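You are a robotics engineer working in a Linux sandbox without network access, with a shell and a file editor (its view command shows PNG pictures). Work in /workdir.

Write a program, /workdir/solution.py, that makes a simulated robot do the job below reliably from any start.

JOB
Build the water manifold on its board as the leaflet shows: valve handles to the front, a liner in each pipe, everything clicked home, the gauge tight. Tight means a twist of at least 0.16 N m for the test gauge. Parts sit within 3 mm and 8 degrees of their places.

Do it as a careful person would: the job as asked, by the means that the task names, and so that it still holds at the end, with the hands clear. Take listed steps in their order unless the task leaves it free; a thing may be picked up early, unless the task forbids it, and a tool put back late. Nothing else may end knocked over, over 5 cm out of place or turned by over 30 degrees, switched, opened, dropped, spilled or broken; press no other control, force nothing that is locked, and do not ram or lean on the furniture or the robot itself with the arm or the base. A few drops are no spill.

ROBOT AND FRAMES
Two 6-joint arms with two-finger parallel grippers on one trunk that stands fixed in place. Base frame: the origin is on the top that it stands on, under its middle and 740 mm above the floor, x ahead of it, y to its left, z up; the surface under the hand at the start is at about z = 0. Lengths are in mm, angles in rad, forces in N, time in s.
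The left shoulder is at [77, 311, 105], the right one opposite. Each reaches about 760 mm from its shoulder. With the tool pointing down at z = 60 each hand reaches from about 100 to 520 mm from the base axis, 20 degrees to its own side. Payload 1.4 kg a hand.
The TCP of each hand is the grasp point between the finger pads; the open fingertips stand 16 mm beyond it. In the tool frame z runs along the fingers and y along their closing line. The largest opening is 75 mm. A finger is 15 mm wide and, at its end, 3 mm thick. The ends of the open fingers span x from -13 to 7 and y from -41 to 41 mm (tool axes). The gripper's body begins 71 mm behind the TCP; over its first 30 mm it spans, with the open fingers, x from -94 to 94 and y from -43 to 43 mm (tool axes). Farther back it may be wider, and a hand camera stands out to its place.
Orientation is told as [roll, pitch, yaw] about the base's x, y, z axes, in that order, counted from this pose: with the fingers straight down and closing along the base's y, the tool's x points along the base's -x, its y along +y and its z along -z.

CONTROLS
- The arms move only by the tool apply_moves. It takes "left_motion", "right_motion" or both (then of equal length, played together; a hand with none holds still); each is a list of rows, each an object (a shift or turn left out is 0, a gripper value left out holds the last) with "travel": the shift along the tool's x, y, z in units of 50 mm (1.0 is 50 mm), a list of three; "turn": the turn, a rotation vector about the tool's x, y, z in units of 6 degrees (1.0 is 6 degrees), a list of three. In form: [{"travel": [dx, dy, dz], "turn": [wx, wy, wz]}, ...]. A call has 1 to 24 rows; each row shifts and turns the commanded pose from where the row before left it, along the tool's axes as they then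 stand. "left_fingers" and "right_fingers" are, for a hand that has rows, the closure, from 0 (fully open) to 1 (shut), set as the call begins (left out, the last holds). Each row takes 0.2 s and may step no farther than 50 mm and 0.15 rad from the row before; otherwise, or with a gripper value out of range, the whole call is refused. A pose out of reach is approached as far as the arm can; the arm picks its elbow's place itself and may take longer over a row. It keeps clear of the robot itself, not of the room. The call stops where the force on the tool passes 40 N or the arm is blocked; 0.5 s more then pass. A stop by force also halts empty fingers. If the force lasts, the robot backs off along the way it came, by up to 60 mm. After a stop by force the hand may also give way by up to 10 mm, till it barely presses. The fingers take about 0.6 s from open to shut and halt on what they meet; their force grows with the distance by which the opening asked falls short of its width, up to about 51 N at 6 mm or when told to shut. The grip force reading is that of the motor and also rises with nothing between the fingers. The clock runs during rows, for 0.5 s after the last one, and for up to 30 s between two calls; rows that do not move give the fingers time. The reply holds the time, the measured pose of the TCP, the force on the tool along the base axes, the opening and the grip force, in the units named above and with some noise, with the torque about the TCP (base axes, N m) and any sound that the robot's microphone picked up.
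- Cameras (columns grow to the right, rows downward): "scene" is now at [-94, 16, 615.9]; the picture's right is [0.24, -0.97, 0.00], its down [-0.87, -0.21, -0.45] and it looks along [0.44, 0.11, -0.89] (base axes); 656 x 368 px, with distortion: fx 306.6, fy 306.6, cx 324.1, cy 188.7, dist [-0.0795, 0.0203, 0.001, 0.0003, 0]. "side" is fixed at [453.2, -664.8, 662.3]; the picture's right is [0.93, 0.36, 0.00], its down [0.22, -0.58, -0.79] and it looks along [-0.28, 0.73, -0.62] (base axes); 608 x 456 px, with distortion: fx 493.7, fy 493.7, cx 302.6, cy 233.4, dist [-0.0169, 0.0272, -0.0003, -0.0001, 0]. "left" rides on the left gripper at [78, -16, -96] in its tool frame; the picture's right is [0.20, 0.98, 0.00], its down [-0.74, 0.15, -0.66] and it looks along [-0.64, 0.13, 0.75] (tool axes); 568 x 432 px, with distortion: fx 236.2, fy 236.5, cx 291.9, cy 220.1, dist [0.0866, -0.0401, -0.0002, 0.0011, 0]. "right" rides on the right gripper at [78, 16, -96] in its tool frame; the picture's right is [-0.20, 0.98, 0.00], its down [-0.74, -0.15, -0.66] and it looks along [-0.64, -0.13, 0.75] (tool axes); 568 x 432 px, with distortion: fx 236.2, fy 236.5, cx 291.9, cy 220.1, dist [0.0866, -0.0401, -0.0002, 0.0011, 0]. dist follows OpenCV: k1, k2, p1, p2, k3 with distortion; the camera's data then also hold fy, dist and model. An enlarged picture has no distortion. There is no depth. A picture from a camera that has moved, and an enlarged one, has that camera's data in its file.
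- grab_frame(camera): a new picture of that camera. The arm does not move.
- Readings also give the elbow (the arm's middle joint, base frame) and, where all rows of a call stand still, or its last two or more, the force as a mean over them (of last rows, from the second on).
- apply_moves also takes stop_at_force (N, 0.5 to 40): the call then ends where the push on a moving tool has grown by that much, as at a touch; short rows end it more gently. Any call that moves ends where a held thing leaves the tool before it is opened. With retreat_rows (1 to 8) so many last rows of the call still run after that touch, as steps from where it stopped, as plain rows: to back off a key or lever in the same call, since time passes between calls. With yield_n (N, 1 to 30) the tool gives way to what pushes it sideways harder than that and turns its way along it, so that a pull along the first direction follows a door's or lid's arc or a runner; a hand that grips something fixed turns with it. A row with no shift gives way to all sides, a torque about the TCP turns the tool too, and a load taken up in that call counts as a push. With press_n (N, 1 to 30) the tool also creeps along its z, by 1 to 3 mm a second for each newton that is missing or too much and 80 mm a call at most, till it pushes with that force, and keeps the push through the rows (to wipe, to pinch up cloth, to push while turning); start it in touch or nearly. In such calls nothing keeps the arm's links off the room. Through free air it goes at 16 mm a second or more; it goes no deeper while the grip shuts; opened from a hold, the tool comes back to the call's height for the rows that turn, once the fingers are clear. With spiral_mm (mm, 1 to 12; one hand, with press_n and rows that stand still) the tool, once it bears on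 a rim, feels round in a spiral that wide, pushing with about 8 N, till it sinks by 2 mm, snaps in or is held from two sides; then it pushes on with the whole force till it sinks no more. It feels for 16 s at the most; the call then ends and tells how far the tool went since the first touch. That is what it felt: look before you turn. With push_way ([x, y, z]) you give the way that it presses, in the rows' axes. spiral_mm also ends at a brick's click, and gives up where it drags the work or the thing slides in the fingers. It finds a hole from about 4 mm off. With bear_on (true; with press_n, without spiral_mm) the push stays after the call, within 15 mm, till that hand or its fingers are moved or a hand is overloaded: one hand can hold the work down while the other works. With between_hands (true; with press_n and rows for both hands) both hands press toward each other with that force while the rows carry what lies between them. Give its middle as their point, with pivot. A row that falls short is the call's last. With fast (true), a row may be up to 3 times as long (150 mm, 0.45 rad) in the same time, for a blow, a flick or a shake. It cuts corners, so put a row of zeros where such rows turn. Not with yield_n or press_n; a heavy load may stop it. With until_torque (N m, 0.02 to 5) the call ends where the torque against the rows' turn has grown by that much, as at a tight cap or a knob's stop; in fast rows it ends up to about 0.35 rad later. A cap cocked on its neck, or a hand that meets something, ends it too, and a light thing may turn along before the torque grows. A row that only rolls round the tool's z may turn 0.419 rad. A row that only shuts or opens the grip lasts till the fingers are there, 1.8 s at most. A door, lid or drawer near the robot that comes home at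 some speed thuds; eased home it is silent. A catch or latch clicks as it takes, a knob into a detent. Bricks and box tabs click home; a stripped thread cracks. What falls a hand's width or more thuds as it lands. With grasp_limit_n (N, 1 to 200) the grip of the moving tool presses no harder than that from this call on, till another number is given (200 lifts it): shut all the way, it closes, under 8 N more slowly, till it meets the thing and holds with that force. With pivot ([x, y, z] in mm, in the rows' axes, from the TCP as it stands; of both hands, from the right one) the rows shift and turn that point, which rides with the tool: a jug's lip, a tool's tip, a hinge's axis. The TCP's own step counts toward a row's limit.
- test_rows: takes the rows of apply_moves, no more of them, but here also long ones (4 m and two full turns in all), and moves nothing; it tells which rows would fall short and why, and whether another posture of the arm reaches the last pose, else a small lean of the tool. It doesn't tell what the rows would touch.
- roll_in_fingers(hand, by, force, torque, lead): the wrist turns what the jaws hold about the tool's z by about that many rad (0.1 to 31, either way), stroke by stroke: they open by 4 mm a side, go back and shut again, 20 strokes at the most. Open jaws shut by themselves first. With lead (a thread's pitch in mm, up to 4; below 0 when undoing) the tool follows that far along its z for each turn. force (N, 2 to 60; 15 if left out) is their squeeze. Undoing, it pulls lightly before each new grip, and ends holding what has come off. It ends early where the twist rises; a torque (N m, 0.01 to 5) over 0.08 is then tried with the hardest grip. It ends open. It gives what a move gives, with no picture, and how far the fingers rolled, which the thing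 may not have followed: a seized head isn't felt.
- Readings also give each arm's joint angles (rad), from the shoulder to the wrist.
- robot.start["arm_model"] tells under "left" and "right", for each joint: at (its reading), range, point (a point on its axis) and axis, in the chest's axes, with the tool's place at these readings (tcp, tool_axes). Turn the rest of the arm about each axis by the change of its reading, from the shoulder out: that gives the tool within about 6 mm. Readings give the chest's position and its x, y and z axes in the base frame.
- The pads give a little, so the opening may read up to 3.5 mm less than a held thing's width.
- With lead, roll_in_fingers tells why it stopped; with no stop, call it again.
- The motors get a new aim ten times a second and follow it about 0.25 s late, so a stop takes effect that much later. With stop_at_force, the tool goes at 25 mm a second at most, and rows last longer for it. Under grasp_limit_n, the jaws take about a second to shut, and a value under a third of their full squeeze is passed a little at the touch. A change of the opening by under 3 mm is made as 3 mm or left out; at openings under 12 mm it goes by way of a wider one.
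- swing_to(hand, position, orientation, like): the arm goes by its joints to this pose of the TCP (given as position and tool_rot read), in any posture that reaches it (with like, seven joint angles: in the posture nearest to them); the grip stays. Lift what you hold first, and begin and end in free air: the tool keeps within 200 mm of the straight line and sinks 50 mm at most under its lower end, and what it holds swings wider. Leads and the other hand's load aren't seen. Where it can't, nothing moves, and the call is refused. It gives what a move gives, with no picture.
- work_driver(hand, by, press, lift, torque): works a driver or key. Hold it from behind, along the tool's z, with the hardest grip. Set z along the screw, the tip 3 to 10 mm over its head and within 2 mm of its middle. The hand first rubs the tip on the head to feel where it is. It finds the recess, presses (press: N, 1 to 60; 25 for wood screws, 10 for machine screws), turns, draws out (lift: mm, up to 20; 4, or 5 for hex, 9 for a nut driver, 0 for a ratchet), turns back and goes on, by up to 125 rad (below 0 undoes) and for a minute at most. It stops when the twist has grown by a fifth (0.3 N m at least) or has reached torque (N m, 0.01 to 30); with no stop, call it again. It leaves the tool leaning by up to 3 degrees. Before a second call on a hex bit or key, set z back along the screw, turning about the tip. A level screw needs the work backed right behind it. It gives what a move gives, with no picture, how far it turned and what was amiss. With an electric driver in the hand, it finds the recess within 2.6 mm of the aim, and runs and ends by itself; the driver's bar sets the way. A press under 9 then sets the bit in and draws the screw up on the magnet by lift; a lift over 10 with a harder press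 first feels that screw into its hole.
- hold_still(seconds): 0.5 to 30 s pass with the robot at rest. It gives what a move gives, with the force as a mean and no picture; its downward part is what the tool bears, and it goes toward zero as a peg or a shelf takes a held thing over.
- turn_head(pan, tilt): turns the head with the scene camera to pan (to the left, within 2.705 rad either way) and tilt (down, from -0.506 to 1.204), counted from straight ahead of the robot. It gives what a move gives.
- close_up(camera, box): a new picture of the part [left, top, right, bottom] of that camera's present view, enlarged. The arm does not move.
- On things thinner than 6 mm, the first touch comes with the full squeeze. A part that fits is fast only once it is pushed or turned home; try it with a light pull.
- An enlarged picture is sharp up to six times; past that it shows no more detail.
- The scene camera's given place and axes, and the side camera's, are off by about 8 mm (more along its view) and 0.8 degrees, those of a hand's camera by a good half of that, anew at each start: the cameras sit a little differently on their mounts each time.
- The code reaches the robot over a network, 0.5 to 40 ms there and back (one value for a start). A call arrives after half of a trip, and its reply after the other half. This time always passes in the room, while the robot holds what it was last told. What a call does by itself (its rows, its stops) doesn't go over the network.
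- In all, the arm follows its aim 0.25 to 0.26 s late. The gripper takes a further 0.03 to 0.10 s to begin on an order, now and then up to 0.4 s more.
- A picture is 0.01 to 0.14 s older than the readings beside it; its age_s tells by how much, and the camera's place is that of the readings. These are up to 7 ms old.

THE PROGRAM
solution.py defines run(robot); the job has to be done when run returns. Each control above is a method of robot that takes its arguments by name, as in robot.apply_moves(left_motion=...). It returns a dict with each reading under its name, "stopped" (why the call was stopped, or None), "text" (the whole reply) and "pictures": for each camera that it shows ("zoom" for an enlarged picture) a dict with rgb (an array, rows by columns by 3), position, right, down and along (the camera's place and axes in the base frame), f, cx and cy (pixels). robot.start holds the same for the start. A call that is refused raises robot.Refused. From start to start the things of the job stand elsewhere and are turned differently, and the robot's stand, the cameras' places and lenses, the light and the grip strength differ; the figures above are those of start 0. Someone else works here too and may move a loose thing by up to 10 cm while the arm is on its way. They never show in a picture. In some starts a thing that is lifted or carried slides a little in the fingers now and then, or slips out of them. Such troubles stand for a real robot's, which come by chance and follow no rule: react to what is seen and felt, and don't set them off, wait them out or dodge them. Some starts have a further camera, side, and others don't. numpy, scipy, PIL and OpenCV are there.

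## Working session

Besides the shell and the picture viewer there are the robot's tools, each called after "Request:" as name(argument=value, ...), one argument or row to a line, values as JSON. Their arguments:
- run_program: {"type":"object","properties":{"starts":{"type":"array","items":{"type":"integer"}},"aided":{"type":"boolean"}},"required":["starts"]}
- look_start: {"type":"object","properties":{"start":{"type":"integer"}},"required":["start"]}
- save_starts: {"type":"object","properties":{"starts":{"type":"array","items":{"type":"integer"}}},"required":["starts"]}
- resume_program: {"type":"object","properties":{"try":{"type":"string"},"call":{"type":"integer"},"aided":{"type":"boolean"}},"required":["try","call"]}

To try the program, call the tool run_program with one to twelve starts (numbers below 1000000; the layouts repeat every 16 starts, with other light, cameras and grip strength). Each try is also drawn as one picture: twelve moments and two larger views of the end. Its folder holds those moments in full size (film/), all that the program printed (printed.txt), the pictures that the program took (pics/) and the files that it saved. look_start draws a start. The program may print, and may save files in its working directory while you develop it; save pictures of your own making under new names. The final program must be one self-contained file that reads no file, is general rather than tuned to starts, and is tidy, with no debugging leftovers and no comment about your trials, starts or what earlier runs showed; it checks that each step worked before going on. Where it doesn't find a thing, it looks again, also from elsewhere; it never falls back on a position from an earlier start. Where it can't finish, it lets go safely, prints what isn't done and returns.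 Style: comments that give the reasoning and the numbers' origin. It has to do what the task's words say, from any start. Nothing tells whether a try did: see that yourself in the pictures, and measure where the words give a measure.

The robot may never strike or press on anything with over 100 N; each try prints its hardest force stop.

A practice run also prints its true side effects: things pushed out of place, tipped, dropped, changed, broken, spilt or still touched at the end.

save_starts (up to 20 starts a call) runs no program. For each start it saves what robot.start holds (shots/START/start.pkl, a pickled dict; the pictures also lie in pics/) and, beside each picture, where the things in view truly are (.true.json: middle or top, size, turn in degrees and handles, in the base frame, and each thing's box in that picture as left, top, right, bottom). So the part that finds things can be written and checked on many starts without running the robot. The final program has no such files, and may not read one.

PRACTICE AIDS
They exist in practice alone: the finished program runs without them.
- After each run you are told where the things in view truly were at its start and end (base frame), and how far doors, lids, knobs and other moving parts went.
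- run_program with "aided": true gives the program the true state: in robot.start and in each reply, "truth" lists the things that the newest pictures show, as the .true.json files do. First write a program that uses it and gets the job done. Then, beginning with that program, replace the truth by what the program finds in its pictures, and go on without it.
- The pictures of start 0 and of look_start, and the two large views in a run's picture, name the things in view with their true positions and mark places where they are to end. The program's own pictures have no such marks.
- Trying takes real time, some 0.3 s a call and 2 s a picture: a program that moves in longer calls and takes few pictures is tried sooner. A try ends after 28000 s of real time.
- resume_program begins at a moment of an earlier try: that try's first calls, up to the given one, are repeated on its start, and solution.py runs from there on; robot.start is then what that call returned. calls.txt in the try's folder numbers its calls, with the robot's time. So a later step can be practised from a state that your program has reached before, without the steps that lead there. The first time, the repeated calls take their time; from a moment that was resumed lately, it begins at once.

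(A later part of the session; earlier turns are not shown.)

```bash
cd /workdir && cat src/e_room.py src/f_rig.py; cat dev/harness.py dev/x4.py dev/x5.py
```

```text
# ---------------------------------------------------------------------------------------------
# Keeping clear of things
# ---------------------------------------------------------------------------------------------

# Postures: raised above everything, and peering down beside the shoulder (both at any turn of the
# shoulder); and leaning out to the back, where the arm hides next to nothing from the head.
RAISED = np.array([-0.1, 1.3, 0.9, np.pi / 2, 0.0])
PEERING = np.array([-0.1, 1.95, 1.45, np.pi / 2, 0.0])
PARKED = np.array([-2.25, 0.6, 0.7, 0.55, np.pi / 2, 0.0])


class Room:
    """The height of all that stands on the table, as one arm has to keep clear of it."""
    CELL = 2.0
    CORNER = np.array([-560.0, -1000.0])
    WIDENINGS = np.array([0, 2, 4, 6, 10, 14, 20, 28])
    LOOSE_TOP = 66.0    # of the tallest loose thing, which someone may have put anywhere

    def __init__(self, world, hand, without=()):
        self.world, self.hand = world, hand
        frames = world.frames()
        solids = [carry(frames[name][0], solid.corners) for name, thing in world.things.items()
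                  if name in frames and name not in without and thing.parent not in (hand, *without[1:]) for solid in thing.shape.solids]
        for arm in set(SIDE) - {hand, *without}:
            poses = links(arm, world.true_posture(arm))
            solids += [carry(poses[link], shape.corners()) for link, shape in world.body[arm]]
        # The head's mast with its foot, and the other shoulder, with the room that the robot keeps round them.
        solids += [56 * circle(12) + [0, 0, 70], np.array([(x, y, 900.0) for x in (-220, 30) for y in (-42, 42)]),
                   70 * circle(12) + arm_base(hand)[:3, 3] * [1, -1, 0] + 220 * UP]
        heights = np.zeros((1000, 600), np.float32)
        for corners in sorted(solids, key=lambda c: c[:, 2].max()):
            outline = cv2.convexHull(np.int32((corners[:, :2] - self.CORNER) / self.CELL * 16))
            cv2.fillConvexPoly(heights, outline, float(corners[:, 2].max()), shift=4)
        # Beyond the job's own area there is the wall ahead, and higher furniture to the sides.
        x, y = (self.CORNER[i] + self.CELL * np.arange(n) for i, n in enumerate(heights.shape[::-1]))
        aside = abs(y - frames['board'][0][1, 3]) > 590
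        heights[aside] = np.maximum(heights[aside], 230)
        heights[:, x > 600] = 900
        layers = [heights]
        for more in np.diff(self.WIDENINGS):
            size = int(2 * more / self.CELL) + 1
            layers.append(cv2.dilate(layers[-1], cv2.getStructuringElement(cv2.MORPH_ELLIPSE, (size, size))))
        self.heights = np.stack(layers, -1).reshape(-1, len(layers))

    def cells(self, points):
        cell = np.clip(np.rint((points[..., :2] - self.CORNER) / self.CELL).astype(int), 0, [599, 999])
        return cell[..., 1] * 600 + cell[..., 0]

    def tops(self, points):
        return self.heights[self.cells(points), 0]

    def gaps(self, points, floor=0.0):
        """How far points are from anything, up to the last widening; below 0 inside it."""
        cell = self.cells(points)
        gaps = np.full(cell.shape, float(self.WIDENINGS[-1]))
        near = points[..., 2] < self.heights[cell, -1] + self.WIDENINGS[-1]
        gaps[near] = np.minimum(points[near][:, 2:] - self.heights[cell[near]], self.WIDENINGS + 1).max(-1)
        return np.minimum(gaps, points[..., 2] - floor)

    def clearance(self, q, opening, load=None, floor=0.0):
        """For each true posture, the least gap at the fingertips and that at all the rest.

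        The load is a held shape with its pose in the tool; it counts with the fingertips.
        """
        poses = links(self.hand, q)
        fingers = np.vstack([self.world.things[f'{self.hand} finger {sign}'].shape.skin(9)
                             + [0, sign * opening / 2, 0] for sign in (-1, 1)])
        tips = fingers[fingers[:, 2] > -16]
        if load:
            tips = np.vstack([tips, carry(load[1], load[0].skin(12))])
        rest = [carry(poses[6], fingers[fingers[:, 2] <= -16])]
        rest += [carry(poses[link], shape.skin(16 if link == 6 else 26))
                 for link, shape in self.world.body[self.hand] if link > 2]
        gaps = self.gaps(np.concatenate(rest, 1), floor).min(1)
        # The hand against its own arm's foot, shoulder and upper arm, taken as rods with round ends.
        # The robot checks this itself, by its readings.
        near = length(poses[6][:, :2, 3] - arm_base(self.hand)[:2, 3]) < 280
        read = links(self.hand, self.world.read_for(self.hand, q[near]))
        guarded = np.vstack([tips, fingers, self.world.guarded[self.hand].skin(14)])
        for link, top, radius in ((0, 105, 35), (1, 48, 46), (1, 264, 38)):
            own = carry(inverse(read[link]) @ read[6], guarded)
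            own[..., 2] -= np.clip(own[..., 2], 0, top)
            gaps[near] = np.minimum(gaps[near], length(own).min(1) - radius)
        for link, shape in self.world.body[self.hand][:2]:
            points = carry(poses[link], shape.skin(26))
            away = length(points[..., :2] - arm_base(self.hand)[:2, 3]) > 95
            gaps = np.minimum(gaps, self.gaps(points).min(1, where=away, initial=99))
        return self.gaps(carry(poses[6], tips), floor).min(1), gaps

    def route(self, start, goal, opening, load=None):
        """Postures that lead from start to goal in straight joint moves, or None.

        A moving arm strays by a centimetre or so, hence 18 mm of room, less only near the ends.
        """
        def gap(q):
            # Rows are poses of the tool, which leave the shoulder's turn open with the wrist right over it.
            turret, *_, flange, _ = links(self.hand, q)
            return np.min([*self.clearance(q, opening, load, self.LOOSE_TOP), (inverse(turret) @ flange)[:, 0, 3] - 70], 0)

        ends = np.array([start, goal])
        end_points, end_gaps = tool_pose(self.hand, ends)[:, :3, 3], gap(ends)

        def free(a, b):
            q = np.linspace(a, b, int(abs(b - a).max() / 0.025) + 2)
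            from_ends = length(tool_pose(self.hand, q)[:, None, :3, 3] - end_points)
            return np.all(gap(q) >= np.minimum(18, (end_gaps - 2.5 + 0.2 * from_ends).min(1)))

        if free(start, goal):
            return [goal]
        random = self.world.random
        for stray in (0.15, 0.3, 0.6, 0.3, 0.6):
            # Leaning the upper arm back and opening the elbow and the wrist all raise the hand.
            nodes = start + np.clip(random.uniform(-0.5, 1.5, (60, 1)), 0, 1) * (goal - start)
            nodes += stray * (random.normal(size=(60, 6)) * 0.6 - np.array([0, 1, 0.5, 0.7, 0, 0]) * random.uniform(0, 2, (60, 1)))
            nodes[:3] = [np.r_[yaw, RAISED] for yaw in (*ends[:, 0], -1.9)]
            nodes = np.vstack([ends, nodes[(joint_room(nodes) > 0.05) & (abs(nodes[:, 4] - np.pi / 2) < 1.3) & (gap(nodes) >= 20)]])
            costs = length((nodes[:, None] - nodes) * [1, 1, 1, 0.6, 0.5, 0.3]) + 0.05
            checked = set()
            for _ in range(80):
                before = dijkstra(costs, indices=1, return_predecessors=True)[1]
                if before[0] < 0:
                    break
                path = [0]
                while path[-1] != 1:
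                    path.append(before[path[-1]])
                for leg in zip(path, path[1:]):
                    if leg not in checked and not free(*nodes[list(leg)]):
                        costs[leg] = costs[leg[::-1]] = 0
                        break
                    checked.add(leg)
                else:
                    return list(nodes[path[1:]])
        return None



# ---------------------------------------------------------------------------------------------
# Driving the arms and the cameras
# ---------------------------------------------------------------------------------------------

class Rig:
    """The robot's controls, in terms of joint postures, kept in step with the world."""
    FRICTION = 0.0045   # rad by which a joint stays behind its aim, measured in slow sweeps

    def __init__(self, robot):
        self.robot, self.world = robot, World()
        self.reply = robot.start
        self.world.note(robot.start)
        self.aim = dict(self.world.q)                       # the posture each arm is told to have
        self.sag = {hand: np.zeros(6) for hand in SIDE}     # how far it stays from that, beyond friction
        self.weight = dict.fromkeys(SIDE, 0.0)              # of what it carries
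        self.stopped = set()                                # the arms whose aim is only roughly known
        self.snaps = 0                                      # how often a part was heard to go home
        self.popped = False                                 # whether one was heard to come loose again
        # Most of each first picture is the grey table, which gives the camera's white balance.
        # The lower part of a hand's picture shows the gripper.
        self.table_colour = {camera: np.median(picture['rgb'][:260 if camera in SIDE else None].reshape(-1, 3), 0)
                             for camera, picture in robot.start['pictures'].items()}
        self.lenses = {camera: Lens(picture) for camera, picture in robot.start['pictures'].items()}

    def call(self, control, **arguments):
        reply = getattr(self.robot, control)(**arguments)
        if 'left_position' in reply:
            self.reply = reply
            self.world.note(reply)
            heard = ' '.join(line for line in reply['text'].splitlines() if line.startswith('heard'))
            self.snaps += 'snap' in heard or 'click' in heard
            self.popped |= 'pop' in heard
            for name, thing in self.world.things.items():
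                if thing.slot and thing.parent in SIDE and (
                        self.world.opening[thing.parent] < 6 or 'left the tool' in (reply['stopped'] or '')):
                    self.lose_aim(thing.parent)
                    self.weight[thing.parent], thing.parent = 0.0, None
                    raise Slip(f'the {name} slipped out of the fingers')
        return reply

    def lose_aim(self, hand):
        """After a stop, the arm is aimed at about where it is."""
        self.aim[hand], self.sag[hand] = self.world.q[hand], np.zeros(6)
        self.stopped.add(hand)

    def find_aim(self, hand):
        """Rows count from the aim, so it has to be known exactly: a swing to the present pose sets it."""
        self.stopped.discard(hand)
        q, reply = self.world.q[hand], self.reply
        self.call('swing_to', hand=hand, position=list(reply[hand + '_position']),
                  orientation=list(reply[hand + '_tool_rot']), like=list(reply[hand + '_joint angles']))
        self.aim[hand], self.sag[hand] = q, np.zeros(6)

    def play(self, hand, postures, opening=None, **options):
        """Sends these postures as rows, split where a step is too long. Tells whether all ran."""
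        if opening is not None:
            options[hand + '_fingers'] = float(np.clip(1 - opening / 75, 0, 1))
        rows, aims, last = [], [], self.aim[hand]
        for q in np.clip(postures, JOINT_LOW, JOINT_HIGH):
            step = as_six(inverse(tool_pose(hand, last)) @ tool_pose(hand, q))
            parts = int(max(length(step[:3]) / 46, length(step[3:]) / 0.142)) + 1
            for aim in np.linspace(last, q, parts + 1)[1:]:
                step = as_six(inverse(tool_pose(hand, last)) @ tool_pose(hand, aim))
                rows.append({'travel': (step[:3] / 50).tolist(), 'turn': (step[3:] / (6 * DEG)).tolist()})
                aims.append(aim)
                last = aim
        for first in range(0, len(rows), 24):
            reply = self.call('apply_moves', **{hand + '_motion': rows[first:first + 24]}, **options)
            self.aim[hand] = aims[first:first + 24][-1]
            if reply['stopped'] or 'out of reach' in reply['text']:
                self.lose_aim(hand)
                return False
        return True

    def leg(self, hand, a, b, pace):
        """Rows for a straight joint move that eases in and out, at most `pace` mm a row."""
        poses = tool_pose(hand, np.linspace(a, b, 12))
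        steps = np.array([as_six(step) for step in inverse(poses[:-1]) @ poses[1:]])
        rate = 11 * max(length(steps[:, :3]).max() / pace, length(steps[:, 3:]).max() / 0.14)
        speeds = np.r_[0.4, np.ones(max(0, int(np.ceil(rate - 0.8)))), 0.4]
        return list(a + np.outer(np.cumsum(speeds) / speeds.sum(), b - a))

    def glide(self, hand, postures, pace=44, opening=None):
        rows, last = [], self.aim[hand]
        for q in postures:
            rows += self.leg(hand, last, q, pace)
            last = q
        return self.play(hand, rows + [last], opening)

    def lead(self, hand, q, push=0.0):
        """The aim that holds a posture, with the load, and with a push straight down."""
        return q + self.sag[hand] + give(hand, self.world.true_posture(hand, q), (self.weight[hand] - push) * UP)

    def travel(self, hand, goal, opening=None, load=None):
        """Goes round all obstacles to a true posture."""
        world = self.world
        if hand in self.stopped:
            self.find_aim(hand)
        route = Room(world, hand).route(world.true_posture(hand), goal, opening or world.opening[hand], load)
        if route is None:
            raise Trouble(f'the {hand} arm has no free way')
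        self.sag[hand] = np.clip(self.sag[hand], -0.015, 0.015)
        aims = [self.lead(hand, world.read_for(hand, q)) for q in route]
        if not self.glide(hand, aims, 32 if load else 44, None if load else opening):
            raise Trouble(f'the {hand} arm was stopped on its way')

    def park(self, hand, stance=PARKED):
        if abs(self.aim[hand] - stance).max() > 0.1:
            if 'board' in self.world.frames():
                self.travel(hand, self.world.true_posture(hand, stance))
            else:
                self.glide(hand, [np.r_[yaw, RAISED] for yaw in (self.aim[hand][0], -1.9)] + [PARKED])

    def reach(self, hand, poses):
        true = posture(hand, poses)
        if np.isnan(true).any():
            raise Trouble(f'the {hand} arm does not reach there')
        return true

    def postures(self, hand, poses):
        """The readings at which the tool truly has these poses."""
        return self.world.read_for(hand, self.reach(hand, poses))

    def follow(self, hand, poses, push=0.0):
        """Takes the tool through true poses, each joint aimed ahead by its friction. Returns their lag."""
        path = self.postures(hand, poses)
        ways = path - np.vstack([self.world.q[hand]] * 3 + [path])[:-3]
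        if not self.play(hand, self.lead(hand, path, push) + self.FRICTION * np.clip(ways / 0.004, -1, 1)):
            raise Trouble(f'the {hand} arm was stopped')
        return path[-1] - self.world.q[hand]

    def steer(self, hand, pose, pace=15, free=True):
        """Moves the tool in a straight line. In free air, what it misses by is learned as sag."""
< truncated lines 271-301 >
...lay(hand, [self.lead(hand, q, rest) for rest in np.linspace(push, 1.5, 5)[1:]])

    def view(self, camera, picture=None):
        """A new picture, or the given one, ready for matching."""
        picture = picture or self.call('grab_frame', camera=camera)['pictures'][camera]
        self.world.age()
        if camera == 'scene':
            axes, _, back = np.linalg.svd(np.array([picture['right'], picture['down'], picture['along']], float).T)
            self.world.head = shift(*picture['position'])
            self.world.head[:3, :3] = axes @ back
        return View(camera, picture, self.table_colour[camera])

    def box(self, camera, points):
        """The part of a camera's view in which these points lie."""
        lens = self.lenses[camera]
        pixels = lens.pixels(carry(inverse(self.world.pose(camera + ' camera')), points))
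        low, high = np.clip(pixels.min(0), 0, lens.size), np.clip(pixels.max(0), 0, lens.size)
        half = lens.size / 2 * np.clip(((high - low) / lens.size).max(), 1 / 6, 1)
        middle = np.clip((low + high) / 2, half, lens.size - half)
        return np.r_[middle - half, middle + half].tolist()

    def enlarged(self, camera, box):
        reply = self.call('close_up', camera=camera, box=box)
        self.world.age()
        return View(camera, reply['pictures']['zoom'], self.table_colour[camera])


# ==== DEV HARNESS ====
import pickle, time, traceback, os
np.set_printoptions(precision=2, suppress=True, linewidth=170)
_OUT = open('out.txt', 'w'); _T0 = time.time(); _TAP = None; _JOB = None; RESUME = None; VERB = 1
import builtins
def pr(*a): builtins.print('%3d %4.0f' % (_TAP.n, _TAP.t), *a, file=_OUT, flush=True)
_USUAL = ('stops so far', 'hardest press', 'left joints allow', 'right joints allow', 't:', 'left_', 'right_', 'chest', 'head pan')
class Tap:
    def __init__(s, robot):
        global _TAP; _TAP = s
        s.r, s.start, s.Refused = robot, robot.start, robot.Refused; s.n = s.n0 = 0; s.t = 0; s.truth = {}; s.keep('start', {}, robot.start)
    def keep(s, name, k, r):
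        r = dict(r); s.t = r.get('t', s.t)
        for t in r.get('truth') or []: s.truth.setdefault(t['name'], {})[s.n] = s.truth.get(t['name'], {}).get(s.n, []) + [t]
        if r.get('pictures'):
            r['pictures'] = {c: dict(p, rgb=cv2.imencode('.png', p['rgb'])[1]) for c, p in r['pictures'].items() if c != 'side'}
        with open('log.pkl', 'ab') as f: pickle.dump((name, k, r), f)
    def __getattr__(s, name):
        if name.startswith('__'): raise AttributeError(name)
        def f(**k):
            r = getattr(s.r, name)(**k); s.n += 1; s.keep(name, k, r)
            odd = [l for l in r['text'].split('\n') if l and not l.startswith(_USUAL)]
            if odd and name not in ('grab_frame', 'close_up'): pr('>>', name, ' | '.join(odd)[:500])
            return r
        return f
_TRUE = {'bar': 'brass manifold bar', 'clamp': 'saddle clamp', 'gauge': 'test gauge', 'liner': 'pipe liner'}
def true_of(name):
    k = kind_of(name); c = name.split()[0]
    if name == 'gauge2':
        n = max(_TAP.truth['test gauge']); t = _TAP.truth['test gauge'][n][0]; return 'true@%d %s yaw %s tilt %s z %s' % (n, t['centre'], t['yaw'], t['tilt'], t['foot_top_z'])
    key = _TRUE.get(k) or {'valve': c + ' ball valve', 'pipe': c + ' pipe length'}.get(k)
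    if key not in _TAP.truth or not _JOB.finder.known(name): return ''
    n = max(_TAP.truth[key]); mid = carry(_JOB.world.pose(name), _JOB.world.things[name].shape.middle()[None])[0]
    t = min(_TAP.truth[key][n], key=lambda t: length(mid - t['centre']))
    return 'true@%d %s yaw %s tilt %s z %s est %s' % (n, t['centre'], t['yaw'], t['tilt'], t['foot_top_z'], mid.round(1))
def dump_state(job):
    w, r = job.world, job.rig
    return dict(state=w.state.copy(), cover=w.cover.copy(), things={n: (t.parent, t.pose) for n, t in w.things.items()}, slots={n: t.slot for n, t in w.things.items()}, q=dict(w.q), opening=dict(w.opening), head=w.head,
                aim=dict(r.aim), sag={h: v.copy() for h, v in r.sag.items()}, weight=dict(r.weight), table=r.table_colour, lenses={c:dict(vars(l)) for c,l in r.lenses.items()}, hand=job.hand, n=_TAP.n, i=_TAP.n - _TAP.n0)
def load_state(job, S):
    w, r = job.world, job.rig
    w.state, w.cover, w.q, w.opening, w.head = S['state'].copy(), S['cover'].copy(), dict(S['q']), dict(S['opening']), S['head']
    for n, (p, T) in S['things'].items(): w.things[n].parent, w.things[n].pose, w.things[n].slot = p, T, S['slots'][n]
    if RESUME and os.path.exists(os.path.dirname(RESUME)+'/first.pkl'): job.finder.boxes, job.finder.first_seen = pickle.load(open(os.path.dirname(RESUME)+'/first.pkl','rb')); save_first(job)
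    if 'astray' in S: job.finder.astray, job.finder.stands, job.finder.empty, job.origin = S['astray']; job.finder.empty={k:deque(v,2) for k,v in job.finder.empty.items()}
    r.aim, r.sag, r.weight, r.table_colour, job.hand = dict(S['aim']), dict(S['sag']), dict(S['weight']), S['table'], S['hand']
    for c,p in pickle.load(open('/workdir/shots/0/start.pkl','rb'))['pictures'].items():
        r.lenses[c]=Lens(p)
        if c in S.get('lenses',{}): vars(r.lenses[c]).update(S['lenses'][c])
    if S.get('move'): m=list(S['move']); job.move=Move(*(m if len(m)==7 else m[:3]+[GRIPS[kind_of(S['name'])].width]+m[3:]))
    job.done=list(S.get('done_list',())); job.fast=set(S.get('fast',())); r.stopped=set(S.get('stopped',()))
def save_first(job): pickle.dump((job.finder.boxes, job.finder.first_seen), open('first.pkl','wb'))
def checkpoint(tag, **more):
    pickle.dump(dict(dump_state(_JOB), move=_JOB.move and tuple(_JOB.move), fast=set(_JOB.fast), done_list=list(_JOB.done), stopped=set(_JOB.rig.stopped), astray=(_JOB.finder.astray,_JOB.finder.stands,_JOB.finder.empty,_JOB.origin), **more), open('state_%03d.pkl' % _TAP.n, 'wb')); pr('== checkpoint', tag)
def start_job(robot):
    global _JOB
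    tap = Tap(robot)
    if RESUME: tap.start = dict(robot.start, pictures={})
    _JOB = Job(tap); S = None
    if RESUME: S = pickle.load(open(RESUME, 'rb')); load_state(_JOB, S); tap.n = tap.n0 = S['n']
    return _JOB, S
_vinit = View.__init__
def _vi(s, camera, picture, table):
    _vinit(s, camera, picture, table); s.raw = picture['rgb']; s.n = _TAP.n; s.over = None
    if _JOB.hand:
        with open('views.pkl', 'ab') as f: pickle.dump(('before', s.n, camera, small(dump_state(_JOB))), f)
def small(S): return dict(S, cover=S['cover'].astype(np.float32))
View.__init__ = _vi
_fit = World.fit
def _f(s, view, names):
    m = _fit(s, view, names); m.view = view
    if view.camera != 'scene' or VERB > 1 or _JOB.hand:
        pr('   fit', view.camera, 'strain %.1f' % m.strain, '; '.join('%s %d/%d/%d' % (n, 100 * m.shown[n], 100 * m.edges[n], 100 * m.colour[n]) for n in names if m.shown[n] > .05))
    return m
World.fit = _f
_acc = World.accept
def _a(s, m):
    _acc(s, m); v = m.view; sc = 1.6
    if v.over is None: v.over = cv2.resize(np.ascontiguousarray(v.raw[:, :, ::-1]), None, fx=sc, fy=sc, interpolation=cv2.INTER_CUBIC)
    for p, h in zip(m.samples.pixels, m.hit): cv2.circle(v.over, tuple(int(a) for a in ((p + .5) * sc - .5) * 16), 13, (0, 255, 0) if h else (255, 0, 255), -1, cv2.LINE_AA, 4)
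    cv2.imwrite('fit_%03d.jpg' % v.n, v.over)
    if _JOB.hand:
        with open('views.pkl', 'ab') as f: pickle.dump(('after', v.n, v.camera, dict(dump_state(_JOB), cover=None, names=[n for n in m.edges if m.sound(n)])), f)
World.accept = _a
_steer = Rig.steer
def _s(s, hand, pose, *a, **k):
    r = _steer(s, hand, pose, *a, **k); T = s.world.pose(hand)
    if VERB: pr('   steer', hand[0], pose[:3, 3].round(0), 'miss', (T[:3, 3] - pose[:3, 3]).round(1), (as_six(T @ inverse(pose))[3:] * 1e3).round(0), 'sag', (s.sag[hand] * 1e3).round(0), 'F', s.reply[hand + '_force'], a[1:] or '', k or '')
    return r
Rig.steer = _s
_plan = Planner.plan
def _p(s, name, *a):
    m = _plan(s, name, *a); pr('plan', name, m.hand, '%.2f' % m.cost, 'pitch', round(180 - lean(m.grasp) / DEG), m.parent, true_of(name)); return m
Planner.plan = _p
def off(name):
    o=_JOB.offset(name); return 'off %s'%((o*[1,1,1,1e3,1e3,1e3]).round(1))
def wrapm(cls,m,after):
    f=getattr(cls,m)
    def g(s,*a,**k):
        r=f(s,*a,**k); after(r,*a); return r
    setattr(cls,m,g)
def print(*a): pr('PRINT',*a)
def hold(name):
    return 'hold %s'%((as_six(_JOB.move.grasp@_JOB.held(name))*[1,1,1,1/DEG,1/DEG,1/DEG]).round(1))
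wrapm(Job,'take',lambda r,name,*a:(pr('picked',name,'width',_JOB.world.opening[_JOB.hand],hold(name)),checkpoint(name+' picked',name=name)))
wrapm(Job,'sight',lambda r,name,*c:pr('sight',off(name),hold(name),true_of(name)))
wrapm(Finder,'cross_check',lambda r,name:pr('cross',off(name),true_of(name),true_of(_JOB.move.parent)))
wrapm(Job,'lower',lambda r,name:pr('lowered',off(name)))
wrapm(Planner,'aim',lambda r,name,m,t:(r is None or r.share<1 or not np.allclose(r.seat,m.seat)) and pr('aim',r and (r.parent,r.share,round(heading(inverse(m.seat)@r.seat)/DEG))))
wrapm(Job,'is_home',lambda r,name:pr('HOME' if r else 'NOT HOME',name,off(name) if _JOB.finder.known(name) else '',true_of(name)))
wrapm(Job,'fit',lambda r,name,*a:checkpoint(name+' done',name=name,done=1))
wrapm(Job,'back_off',lambda r,name:checkpoint(name+' backed off',name=name))
wrapm(Finder,'survey',lambda r:(save_first(_JOB),checkpoint('survey')))
_play=Rig.play; _PRESS=[0]
def _pl(s,hand,*a,**k):
    r=_play(s,hand,*a,**k)
    if _PRESS[0]: pr('  push',s.reply[hand+'_force'],s.reply[hand+'_wrist_torque'],(s.world.pose(hand)[:3,3]-_PRESS[0][0][:3,3]).round(1))
    return r
Rig.play=_pl; _press=Rig.press
def _pr(s,hand,pose,n):
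    _PRESS[0]=(pose,) if PUSHLOG else 0
    try: r=_press(s,hand,pose,n)
    finally: _PRESS[0]=0
    pr('pressed',s.snaps-n); return r
Rig.press=_pr
_tinit=Trouble.__init__
VERB=0; LAST=20; PUSHLOG=1; HOOK=None
wrapm(Job,'push_home',lambda r,name:pr('pushed home',name))
wrapm(Finder,'look_again',lambda r,name:pr('looked again',name,_JOB.finder.known(name) and (_JOB.world.things[name].parent,as_six(_JOB.world.pose(name)).round(2),true_of(name))))
_run=run; _steps=steps; _Job=Job
def run(robot):
    global Job, steps
    job,S=start_job(robot); todo=list(_steps())[:LAST]
    if S:
        job.finder.survey=lambda:None
        if 'name' in S:
            k=[t[0] for t in todo].index(S['name'])+('done' in S or 'move' not in S); job.done=[t[0] for t in todo[:k]]; todo=todo[k:]
    steps=lambda:todo; Job=lambda robot:job
    try:
        if HOOK: HOOK(job)
        _run(robot)
    except Exception: pr(traceback.format_exc())
    pr('END cpu %.0f'%time.process_time())
def off(name):
    o=_JOB.offset(name); return 'off %s'%((o*[1,1,1,1e3,1e3,1e3]).round(1))
def wrapm(cls,m,after):
    f=getattr(cls,m)
    def g(s,*a,**k):
        r=f(s,*a,**k); after(r,*a); return r
    setattr(cls,m,g)
def print(*a): pr('PRINT',*a)
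def hold(name):
    return 'hold %s'%((as_six(_JOB.move.grasp@_JOB.held(name))*[1,1,1,1/DEG,1/DEG,1/DEG]).round(1))
wrapm(Job,'take',lambda r,name,*a:(pr('picked',name,'width',_JOB.world.opening[_JOB.hand],hold(name)),checkpoint(name+' picked',name=name)))
wrapm(Job,'sight',lambda r,name,*c:pr('sight',off(name),hold(name),true_of(name)))
wrapm(Finder,'cross_check',lambda r,name:pr('cross',off(name),true_of(name),true_of(_JOB.move.parent)))
wrapm(Job,'lower',lambda r,name:pr('lowered',off(name)))
wrapm(Planner,'aim',lambda r,name,m,t:(r is None or r.share<1 or not np.allclose(r.seat,m.seat)) and pr('aim',r and (r.parent,r.share,round(heading(inverse(m.seat)@r.seat)/DEG))))
wrapm(Job,'is_home',lambda r,name:pr('HOME' if r else 'NOT HOME',name,off(name) if _JOB.finder.known(name) else '',true_of(name)))
wrapm(Job,'fit',lambda r,name,*a:checkpoint(name+' done',name=name,done=1))
wrapm(Job,'back_off',lambda r,name:checkpoint(name+' backed off',name=name))
wrapm(Finder,'survey',lambda r:(save_first(_JOB),checkpoint('survey')))
_play=Rig.play; _PRESS=[0]
def _pl(s,hand,*a,**k):
    r=_play(s,hand,*a,**k)
    if _PRESS[0]: pr('  push',s.reply[hand+'_force'],s.reply[hand+'_wrist_torque'],(s.world.pose(hand)[:3,3]-_PRESS[0][0][:3,3]).round(1))
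    return r
Rig.play=_pl; _press=Rig.press
def _pr(s,hand,pose,n):
    _PRESS[0]=(pose,) if PUSHLOG else 0
    try: r=_press(s,hand,pose,n)
    finally: _PRESS[0]=0
    pr('pressed',s.snaps-n); return r
Rig.press=_pr
_tinit=Trouble.__init__
VERB=0; LAST=20; PUSHLOG=1; HOOK=None
wrapm(Job,'push_home',lambda r,name:pr('pushed home',name))
wrapm(Finder,'look_again',lambda r,name:pr('looked again',name,_JOB.finder.known(name) and (_JOB.world.things[name].parent,as_six(_JOB.world.pose(name)).round(2),true_of(name))))
_run=run; _steps=steps; _Job=Job
def run(robot):
    global Job, steps
    job,S=start_job(robot); todo=list(_steps())[:LAST]
    if S:
        job.finder.survey=lambda:None
        if 'name' in S:
            k=[t[0] for t in todo].index(S['name'])+('done' in S or 'move' not in S); job.done=[t[0] for t in todo[:k]]; todo=todo[k:]
    steps=lambda:todo; Job=lambda robot:job
    try:
        if HOOK: HOOK(job)
        _run(robot)
    except Exception: pr(traceback.format_exc())
    pr('END cpu %.0f'%time.process_time())

# practice only: open the fingers once under way, to exercise the recovery
CHANCE=dict(bar=.5,clamp=.5,gauge=.5,valve=.5,pipe=.75,liner=.75,cap=.75); _RND=None; _DUE={}; _PHASE=[0]; SEED=0
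def _phase(cls,m,v):
    f=getattr(cls,m)
    def g(s,*a,**k):
        was=_PHASE[0]; _PHASE[0]=v
        try: return f(s,*a,**k)
        finally: _PHASE[0]=was
    setattr(cls,m,g)
_phase(Job,'take',1); _phase(Job,'bring',2)
_play2=Rig.play
def _pl2(s,hand,postures,opening=None,**k):
    global _RND
    if _RND is None: _RND=np.random.default_rng(int(abs(_TAP.r.start['right_position'][0]*10+_TAP.r.start['left_position'][1]*1000))+SEED)
    held=[n for n,t in s.world.things.items() if t.slot and t.parent==hand]
    if held and _PHASE[0] and len(postures)>=3:
        n=held[0]
        if n not in _DUE: _DUE[n]=(_RND.random()<CHANCE[kind_of(n)])*_RND.choice([1,2])
        if _DUE[n]==_PHASE[0] and (_PHASE[0]==2 or s.world.pose(n)[2,3]>18+22*(kind_of(n)=='pipe')-12*(kind_of(n) in('bar','clamp','valve','cap'))):
            _DUE[n]=0; i=_RND.integers(1,len(postures)-1); _play2(s,hand,postures[:i]); pr('DROP',n,'from',s.world.pose(n)[:3,3].round())
            _play2(s,hand,postures[i:i+2],s.world.opening[hand]+12); _play2(s,hand,[s.aim[hand]]*3); s.set_fingers(hand,0); return True
    return _play2(s,hand,postures,opening,**k)
Rig.play=_pl2
_fit0=Job.fit; _BAD=set()
def _ft(s,name,parent,seat):
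    if parent in _BAD or (kind_of(name)=='cap' and name.replace('cap','liner') in _BAD and 0): return _BAD.add(name)
    t=time.process_time(); n=_TAP.n
    try: _fit0(s,name,parent,seat)
    except s.troubles as e:
        pr('FAILED',name,e); _BAD.add(name); s.calmly(s.give_up)
    pr('TOOK',name,'calls',_TAP.n-n,'cpu %.0f'%(time.process_time()-t))
Job.fit=_ft
```

```bash
cd /workdir && sed -n 132,172p src/f_rig.py; cat src/b_models.py; cat s.sh o.sh w.sh res.sh
```

```text
        return path[-1] - self.world.q[hand]

    def steer(self, hand, pose, pace=15, free=True):
        """Moves the tool in a straight line. In free air, what it misses by is learned as sag."""
        before, start = self.world.q[hand], self.world.pose(hand)
        step = as_six(inverse(start) @ pose)
        n = int(max(length(step[:3]) / pace, length(step[3:]) / 0.1)) + 1
        shares = np.r_[np.arange(1, n), n - 0.3, n] / n if n > 1 else [1.0]
        lag = self.follow(hand, np.array([start @ nudge(step * share) for share in shares]))
        if free:
            self.sag[hand] += np.where(abs(self.world.q[hand] - before) > 0.005, 0.7, 0.3) * lag

    def servo(self, hand, pose, within, points=np.zeros((1, 3)), pace=15):
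        """Steers until these points of the tool are so near their places sideways, and nearly so in height."""
        for _ in range(5):
            self.steer(hand, pose, pace)
            miss = carry(self.world.pose(hand), points) - carry(pose, points)
            if length(miss[:, :2]).max() < within and abs(miss[:, 2]).max() < 1 + within:
                break
        return miss

    def set_fingers(self, hand, opening, squeeze=200):
        self.play(hand, [self.aim[hand]], opening, grasp_limit_n=squeeze)
        return self.world.opening[hand]

    def press(self, hand, pose, snaps):
        """Pushes down toward a pose in steps of 5 N till more snaps than so many are heard, and eases off."""
        q, push = self.postures(hand, pose), 0
        # The robot itself stops at a reading of 40 N, so the last steps are smaller.
        while self.snaps <= snaps and push < 60 and length(self.reply[hand + '_force']) < 38.5:
            step = 5 if length(self.reply[hand + '_force']) < 32 else 2
            push += step
            if not self.play(hand, [self.lead(hand, q, push - step / 2), self.lead(hand, q, push)]):
                return
        self.play(hand, [self.lead(hand, q, rest) for rest in np.linspace(push, 1.5, 5)[1:]])

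    def view(self, camera, picture=None):
        """A new picture, or the given one, ready for matching."""
        picture = picture or self.call('grab_frame', camera=camera)['pictures'][camera]
        self.world.age()
        if camera == 'scene':

# ---------------------------------------------------------------------------------------------
# The things of the job. Sizes were measured in enlarged pictures from several sides. A thing's
# origin lies under its middle, z up, as it stands on the table.
# ---------------------------------------------------------------------------------------------

# Ranges of hue (degrees), saturation and brightness (the table's being 1) after white balance.
COLOURS = {
    'red': ((-14, 9), (0.4, 1.0), (0.5, 9)),
    'blue': ((200, 236), (0.3, 1.0), (0.4, 9)),
    'white': (None, (0.0, 0.2), (1.15, 9)),
    'orange': ((14, 30), (0.55, 1.0), (0.65, 9)),
    'brass': ((31, 52), (0.45, 1.0), (0.25, 3.0)),
    'copper': ((12, 29), (0.45, 1.0), (0.3, 9)),
    'wood': ((22, 60), (0.14, 0.45), (0.8, 9)),
    'brown': ((8, 28), (0.35, 0.7), (0.35, 1.5)),
    'cream': ((25, 65), (0.12, 0.45), (0.55, 9)),
    'black': (None, (0.0, 0.3), (0.0, 0.75)),
}
OUTLETS = ('red', 'blue', 'white', 'orange')    # from the gauge's end, as on the leaflet
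STUB_Y = dict(zip(OUTLETS, (52.0, -4.0, -60.0, -116.0)))
PORT_Y, PORT_TOP, STUB_TOP = 112.0, 38.9, 51.0
PIN_X, PIN_Y, PIN_TOP = 22.0, 163.0, 67.5
BOARD_TOP, CRADLE_FLOOR, CRADLE_TOP = 18.4, 30.0, 56.0
HANDLE_X = -21.7
RACK_HOLES = (63.0, 21.0, -21.0, -63.0)
GAUGE_REST, PIPE_REST, LINER_REST = 8.0, 6.0, 8.0     # heights of their feet in holder and racks


def board_shape():
    shape = Shape(4)
    shape.block((-54.9, 54.9), (-199.9, 199.9), (0, 17), foot=False)
    shape.patch('wood', (-25, 55), (-145, 145), (BOARD_TOP, BOARD_TOP), (3, 8, 1))
    for colour, y in STUB_Y.items():
        shape.frame((-47.4, -32.4), (y - 15, y + 15), BOARD_TOP)
        if colour != 'white':
            shape.patch(colour, (-46, -33), (y - 14, y + 14), (BOARD_TOP, BOARD_TOP), (2, 3, 1))
    shape.frame((-46.45, -31.45), (86, 138), BOARD_TOP)
    for end in (-1, 1):
        ys = sorted((150 * end, 181 * end))
        shape.box((-13.5, 13.5), ys, (BOARD_TOP, CRADLE_FLOOR))
        shape.box((-13.5, 13.5), (176 * end, 181 * end), (BOARD_TOP, 53))
        for side in (-1, 1):
            xs = sorted((13.5 * side, 29.9 * side))
            shape.block(xs, ys, (BOARD_TOP, CRADLE_TOP))
            shape.patch('black', xs, ys, (CRADLE_TOP, CRADLE_TOP), (2, 2, 1))
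            shape.tube(3.01, (CRADLE_TOP, 66), at=(PIN_X * side, PIN_Y * end))
            shape.ring(2.9, 66.1, (PIN_X * side, PIN_Y * end))
            shape.ring(3.6, BOARD_TOP, (43 * side, 186 * end))
    return shape


def bar_shape():
    shape = Shape(3)
    shape.block((-13, 13), (-174.3, 174.3), (1, 24.1))
    shape.patch('brass', (-13, 13), (-175, 175), (25, 25), (2, 14, 1))
    shape.paint('brass', 9 * circle(10) + [0, PORT_Y, PORT_TOP])
    for y in STUB_Y.values():
        shape.tube(7.72, (29, 49.1), 'copper', at=(0, y))
        shape.ring(7.75, 49.2, (0, y))
        shape.ring(5.8, STUB_TOP, (0, y))
        shape.paint('black', 4.5 * circle(5) + [0, y, STUB_TOP])
        shape.paint('copper', 6.7 * circle(5) + [0, y, STUB_TOP])
    shape.tube(11.4, (25, PORT_TOP), at=(0, PORT_Y))
    shape.ring(11.4, PORT_TOP, (0, PORT_Y))
    shape.ring(6.5, PORT_TOP, (0, PORT_Y))
    return shape


def clamp_shape():
    shape = Shape(2)
    shape.block((-29.8, 29.8), (-11.9, 11.9), (0, 12.2))
    shape.box((-13, 13), (-7, 7), (12.2, 17))
    shape.patch('black', (-30, 30), (-12, 12), (13, 13), (8, 4, 1))
    shape.patch('black', (-30, 30), (-12, 12), (0, 0), (6, 3, 1))
    for side in (-1, 1):
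        shape.patch('black', (-30, 30), (12 * side, 12 * side), (0, 12), (5, 1, 1))
        for z in (0, 12.5):
            shape.ring(3.1, z, (PIN_X * side, 0))
    return shape


def gauge_shape():
    shape = Shape(2.5, True)
    shape.tube(6.5, (0, 23.5), 'brass')
    shape.ring(6.3, 0)
    shape.paint('brass', 3 * circle(5))
    shape.tube(24.8, (23.3, 44))
    shape.ring(24.8, 23.3)
    shape.ring(22.5, 45)
    shape.paint('white', np.vstack([radius * circle(10) + [0, 0, 45] for radius in (8, 15)]))
    return shape


def holder_shape():
    shape = Shape(3)
    shape.block((-25, 25), (-25, 25), (0, 22))
    return shape


def valve_shape(colour):
    """Its handle points along -x."""
    shape = Shape(1.8, True)
    shape.tube(12.9, (0, 17))
    shape.tube(12.3, (17, 43))
    shape.tube(12.9, (43, 57.2), 'brass')
    shape.tube(13.3, (57.2, 66), colour)
    for radius, z in ((9.2, 0), (12.9, 0.3), (13.3, 57.2), (13.3, 66), (9.2, 66)):
        shape.ring(radius, z)
    shape.paint('brass', 11 * circle(8))
    shape.paint(colour, 11.2 * circle(10) + [0, 0, 66])
    # The handle is a plate with round edges.
    faces = HANDLE_X - 3.05, HANDLE_X + 3.05
    shape.box(faces, (-4.8, 4.8), (24, 60))
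    for y in (-4.8, 4.8):
        shape.tube(3.05, (24, 60), at=(HANDLE_X, y))
    # Its ends and its screw, as they show from above, tell how far a held valve has swivelled.
    for x, z in ((-19.1, 62.0), (-24.6, 22.4)):
        shape.lines((x, -6.5, z), (x, 6.5, z))
    screw = circle(10)[:, [2, 0, 1]]
    shape.edge(screw * [0, 2.85, 3.9] + [faces[0], 0, 31.2], np.cross([1, 0, 0], screw))
    for x in faces:
        shape.patch(colour, (x, x), (-6, 6), (34, 60), (1, 3, 4))
    shape.patch(colour, (HANDLE_X, HANDLE_X), (-6, 6), (60, 60), (1, 3, 1))
    return shape


def pipe_shape(colour):
    shape, radius, top = Shape(1.8, True), 7.8, 83.8
    shape.tube(radius, (0, top - 0.6), colour)
    shape.tube(radius, (top - 0.6, top), top_radius=7.3)
    shape.ring(7.3, top)
    for z in (0, top):
        shape.ring(6.25, z)
    for z in (0.6, 21.3, 22.8):     # its foot and its depth mark
        shape.ring(radius, z)
    return shape


def liner_shape():
    shape = Shape(1.2, True)
    shape.tube(5.1, (0, 1), top_radius=5.85)
    shape.tube(5.85, (1, 18.1), 'cream')
    shape.tube(7.6, (18.1, 19.6))
    for radius, z in ((4.5, 0), (5.1, 0), (5.85, 1), (7.6, 18.1), (7.6, 19.6), (4.5, 19.6)):
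        shape.ring(radius, z)
    shape.paint('cream', 6 * circle(8) + [0, 0, 19.6])
    return shape


def cap_shape(colour):
    shape = Shape(1.6, True)
    shape.tube(12.65, (0, 4.6))
    shape.tube(12.5, (4.6, 26.2), colour)
    shape.tube(12.5, (26.2, 30.3), top_radius=9.5)
    for radius, z in ((12.65, 0), (12.5, 4.6), (12.5, 26.2), (9.5, 30.3)):
        shape.ring(radius, z)
    shape.paint(colour, 6 * circle(8) + [0, 0, 30.3])
    return shape


def rack_shape(colour, half_width, top):
    shape = Shape(4)
    shape.block((-half_width, half_width), (-95, 95), (0, top))
    for x in (-1, 1):
        shape.patch(colour, (x * (half_width - 4),) * 2, (-95, 95), (top, top), (1, 9, 1))
    return shape


def leaflet_shape():
    """An A3 sheet that leans back from its lower edge; the slices keep its solids close to it."""
    shape = Shape(10)
    slope = spin(1, 27.5 * DEG)
    corners = carry(slope, np.array([(0, -212, 0), (0, 212, 0), (0, 212, 300), (0, -212, 300.0)]))
    shape.lines(*corners, corners[0])
    shape.paint('white', carry(slope, np.array([(0, y, z) for y in (-207, 207) for z in range(5, 300, 29)], float)))
    shape.paint('white', carry(slope, np.array([(0, y, z) for z in (4, 296) for y in range(-180, 200, 40)], float)))
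    for z in range(0, 300, 20):
        shape.solid(carry(slope, np.array([(x, y, z + h) for x in (0, 4) for y in (-212, 212) for h in (0, 20)], float)))
    return shape


# ---------------------------------------------------------------------------------------------
# The robot's own shape, from the data sheet's outlines and from pictures
# ---------------------------------------------------------------------------------------------

def finger_shape(side):
    """A finger in tool axes, with its pad in the plane y = 0."""
    shape = Shape(2.5)
    # Cross sections: z, x and y of the rear edge, and the thickness at the front edge (x = 6.5).
    sections = ((15, -4.4, 0, 2.6), (1, -17.1, 0, 5.2), (-13, -28, 0.9, 7.7), (-41, -55.3, 2.7, 19.5), (-71, -88, 5, 20))
    for pair in zip(sections, sections[1:]):
        shape.solid([(x, side * y, z) for z, rear, inner, thick in pair
                     for x, y in ((6.5, 0), (6.5, thick), (rear, inner), (rear, thick))])
    shape.lines((6.5, 3.1 * side, 13), (6.5, 7.7 * side, -13), (6.5, 19.5 * side, -41))
    shape.lines((-6.2, 0, 13), (-17.1, 0, 1), (-55.3, 2.7 * side, -41))
    shape.lines((-3, 0, 15), (4.5, 0, 15), (4.5, 2.5 * side, 15))
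    return shape


def palm_shape():
    """The fingers' rail, the motor behind it and the wrist's housing, in tool axes."""
    shape = Shape(5)
    shape.box((-94, 8), (-58, 58), (-96, -66))
    shape.tube(32, (-195, -96), at=(-44, 0))
    return shape


def camera_shape(side):
    """The hand camera on its stalk, with room for the play in its mount."""
    shape = Shape(5)
    centre = shift(84, 17 * side, -104) @ spin(2, 0.2 * side) @ spin(1, -0.71)
    shape.solid(carry(centre, np.array([(x, y, z) for x in (-17, 17) for y in (-17, 17) for z in (-17, 17)], float)))
    shape.solid([(x, y0 + y, z0 + z) for x, y0, z0 in ((-20, 0, -125), (80, 17 * side, -104))
                 for y in (-6, 6) for z in (-6, 6)])
    return shape


def guarded_shape(side):
    """The palm and the camera as the robot keeps them off its own arm, mapped with test_rows."""
    shape = Shape(5)
    shape.box((-94, 8), (-44, 44), (-96, -58))
    shape.tube(17, (-125, -100), at=(84, 18 * side))
    return shape


def link_shape(xs, half_width, zs):
    shape = Shape(5)
    shape.box(xs, (-half_width, half_width), zs)
    return shape


def post_shape(radius, top):
    shape = Shape(5)
    shape.tube(radius, (0, top))
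    return shape

#!/bin/bash
# s.sh run[_startN]: only what is out of the ordinary
for d in runs/$1*; do echo "== $d"; grep -v "  fit \|  steer \|checkpoint\|  push \| sight \| cross \| lowered\| pressed 1\| heard: snap\( |.*\)*$\|>> [a-z_]* stops so far\| aim (\| plan \| picked \|[0-9] HOME " $d/out.txt | sed 's/true@.*//; s/\.0\([], ]\)/\1/g; s/  */ /g; s/\[ /[/g' | cut -c1-${2:-140} | uniq -f2 -c | sed 's/^ *1 //' | head -${3:-30}; done
#!/bin/bash
# o.sh run[_startN] [width]: the log without the fine print
d=runs/$1; [ -d $d ] || d=$(ls -d runs/$1* | head -1)
grep -v "  fit \|  steer \|checkpoint\|  push " /workdir/$d/out.txt | sed 's/true@[0-9]* //g; s/\.0\([], ]\)/\1/g; s/  */ /g; s/\[ /[/g' | cut -c1-${2:-170}
#!/bin/bash
# w.sh run from to [lines]: condensed window
./o.sh $1 400 | awk -v a=$2 -v b=$3 '$1>=a&&$1<=b' | grep -v " cross \| lowered \|TOOK" | sed 's/^ *\([0-9]*\) *[0-9]* /\1 /; s/PRINT Trying again: /!! /; s/ z \[[^]]*\]//; s/\.[0-9]\([], ]\)/\1/g; s/\.\([], ]\)/\1/g; s/array(\(\[[^]]*\]\)).*/\1/; s/hold \[[^]]*\]//; s/  */ /g; s/apply_moves //; s/(red|blue|white|orange) //' | cut -c1-${5:-125} | uniq -f1 -c | sed 's/^ *1 //; s/^ *\([0-9]*\) \([0-9]\)/x\1 \2/' | head -${4:-30}
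#!/bin/bash
# res.sh dev run call [extra python]: builds a solution that resumes from a checkpoint
cd /workdir; ./mk.sh $1; echo "RESUME='$(ls -d /workdir/runs/$2* | head -1)/state_$(printf %03d $3).pkl'; $4" >> solution.py; grep -n "^ *[0-9]" runs/$2*/calls.txt | tail -1 | cut -c1-100
```

Request:
run_program(
  starts=[100],
  aided=false,
)

```text
start 100: the program ran to its end; ended at 998 s after 738 calls; force stops 0; side effects: none; picture: runs/043_start100/film.png
truly, at the start (base frame, mm): brass manifold bar middle [403.0, 156.0, 26.0], turned -87.0 degrees; pipe liner middle [285.0, -127.0, 18.0], turned -90.0 degrees; pipe liner middle [285.0, -169.0, 18.0], turned -90.0 degrees; pipe liner middle [285.0, -211.0, 18.0], turned -90.0 degrees; pipe liner middle [285.0, -253.0, 18.0], turned -90.0 degrees; saddle clamp middle [261.0, 538.0, 9.0], turned -82.0 degrees; saddle clamp middle [313.0, 466.0, 9.0], turned -77.0 degrees; test gauge middle [390.0, 565.0, 31.0], turned -90.0 degrees; red ball valve middle [231.0, 417.0, 33.0], turned -111.0 degrees; blue ball valve middle [129.0, 567.0, 33.0], turned -81.0 degrees; white ball valve middle [293.0, 371.0, 33.0], turned -112.0 degrees; orange ball valve middle [134.0, 489.0, 33.0], turned -110.0 degrees; red pipe length middle [360.0, -169.0, 48.0], turned -90.0 degrees; blue pipe length middle [360.0, -253.0, 48.0], turned -90.0 degrees; white pipe length middle [360.0, -127.0, 48.0], turned -90.0 degrees; orange pipe length middle [360.0, -211.0, 48.0], turned -90.0 degrees
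truly, at the end (base frame, mm): brass manifold bar middle [255.0, 145.0, 56.0], turned -90.0 degrees; pipe liner middle [255.0, 197.0, 182.0], turned -63.0 degrees; pipe liner middle [255.0, 141.0, 182.0], turned -77.0 degrees; pipe liner middle [255.0, 85.0, 182.0], turned -61.0 degrees; pipe liner middle [254.0, 29.0, 182.0], turned -45.0 degrees; saddle clamp middle [255.0, 308.0, 65.0], turned -90.0 degrees; saddle clamp middle [255.0, -18.0, 65.0], turned -89.0 degrees; test gauge middle [255.0, 257.0, 81.0], turned 179.0 degrees; red ball valve middle [249.0, 197.0, 94.0], turned -91.0 degrees; blue ball valve middle [249.0, 141.0, 94.0], turned -90.0 degrees; white ball valve middle [249.0, 85.0, 94.0], turned -90.0 degrees; orange ball valve middle [249.0, 29.0, 94.0], turned -89.0 degrees; red pipe length middle [255.0, 197.0, 148.0], turned -46.0 degrees; blue pipe length middle [255.0, 141.0, 148.0], turned -45.0 degrees; white pipe length middle [255.0, 85.0, 148.0], turned -60.0 degrees; orange pipe length middle [255.0, 29.0, 148.0], turned -44.0 degrees
Trying again: the left arm was stopped.
The manifold is built.
```

View /workdir/runs/043_start100/film.png

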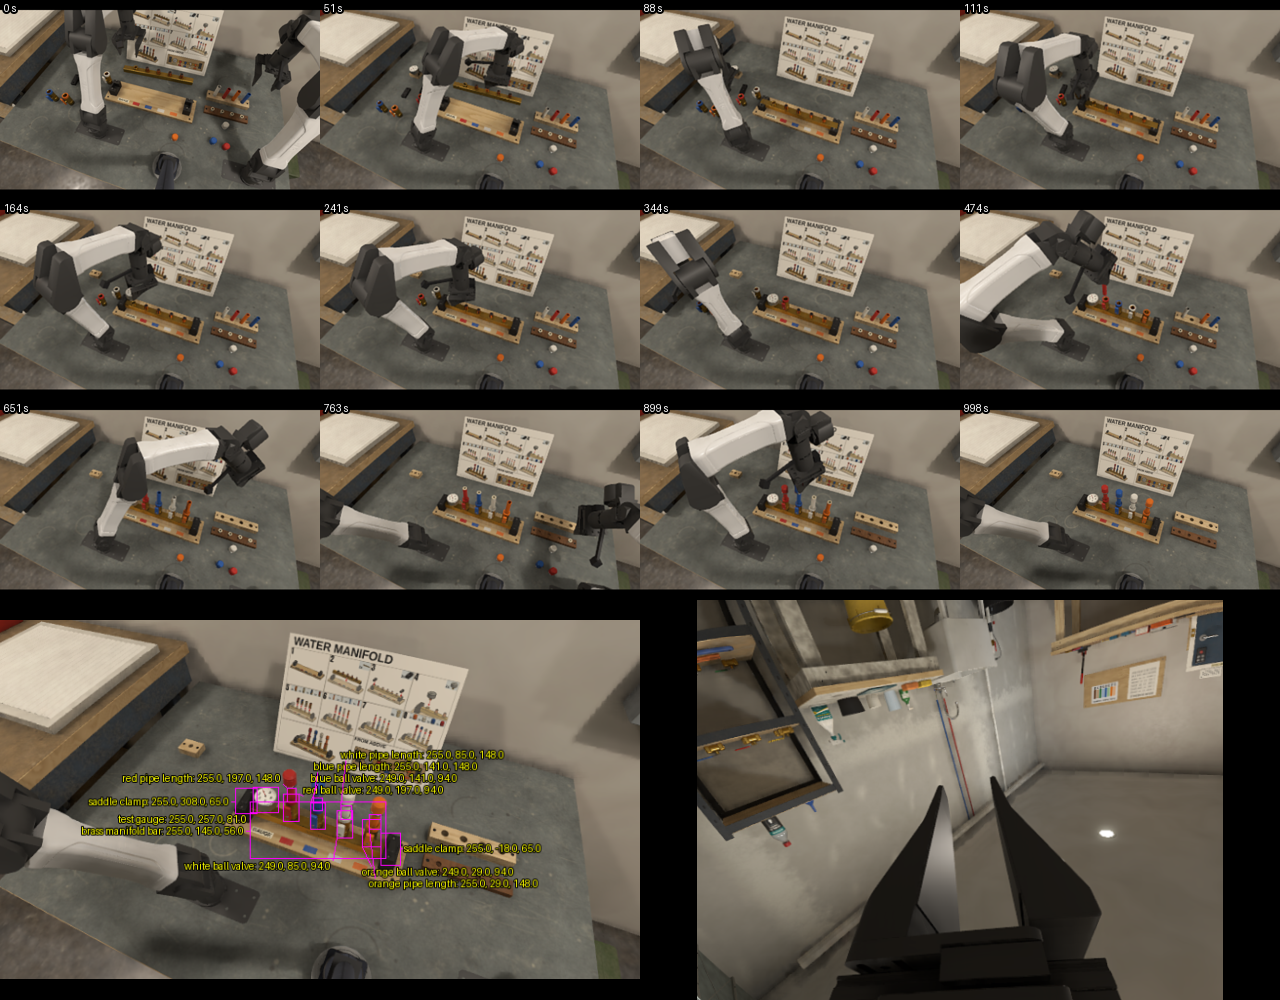

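```bash
cd /workdir && cp solution.py clean_043.py && ls runs/043_start100 && ls runs/043_start100/pics | wc -l && head -5 runs/043_start100/calls.txt && grep -n -i "stop\|reach" runs/043_start100/calls.txt | head; ls runs/042_start32 | grep -v "^fit_\|^state_"; ls runs/042_start32/pics | wc -l; df -h . | tail -1
```

```text
calls.txt
film
film.png
pics
printed.txt
solution.py
302
1 5.7 s apply_moves
2 8.6 s apply_moves
3 14.1 s apply_moves
4 17.0 s apply_moves
5 17.0 s grab_frame
calls.txt
film.png
first.pkl
out.txt
printed.txt
solution.py
0
/dev/vda        252G  3.4G   78G   5% /ls: cannot access 'runs/042_start32/pics': No such file or directory
```

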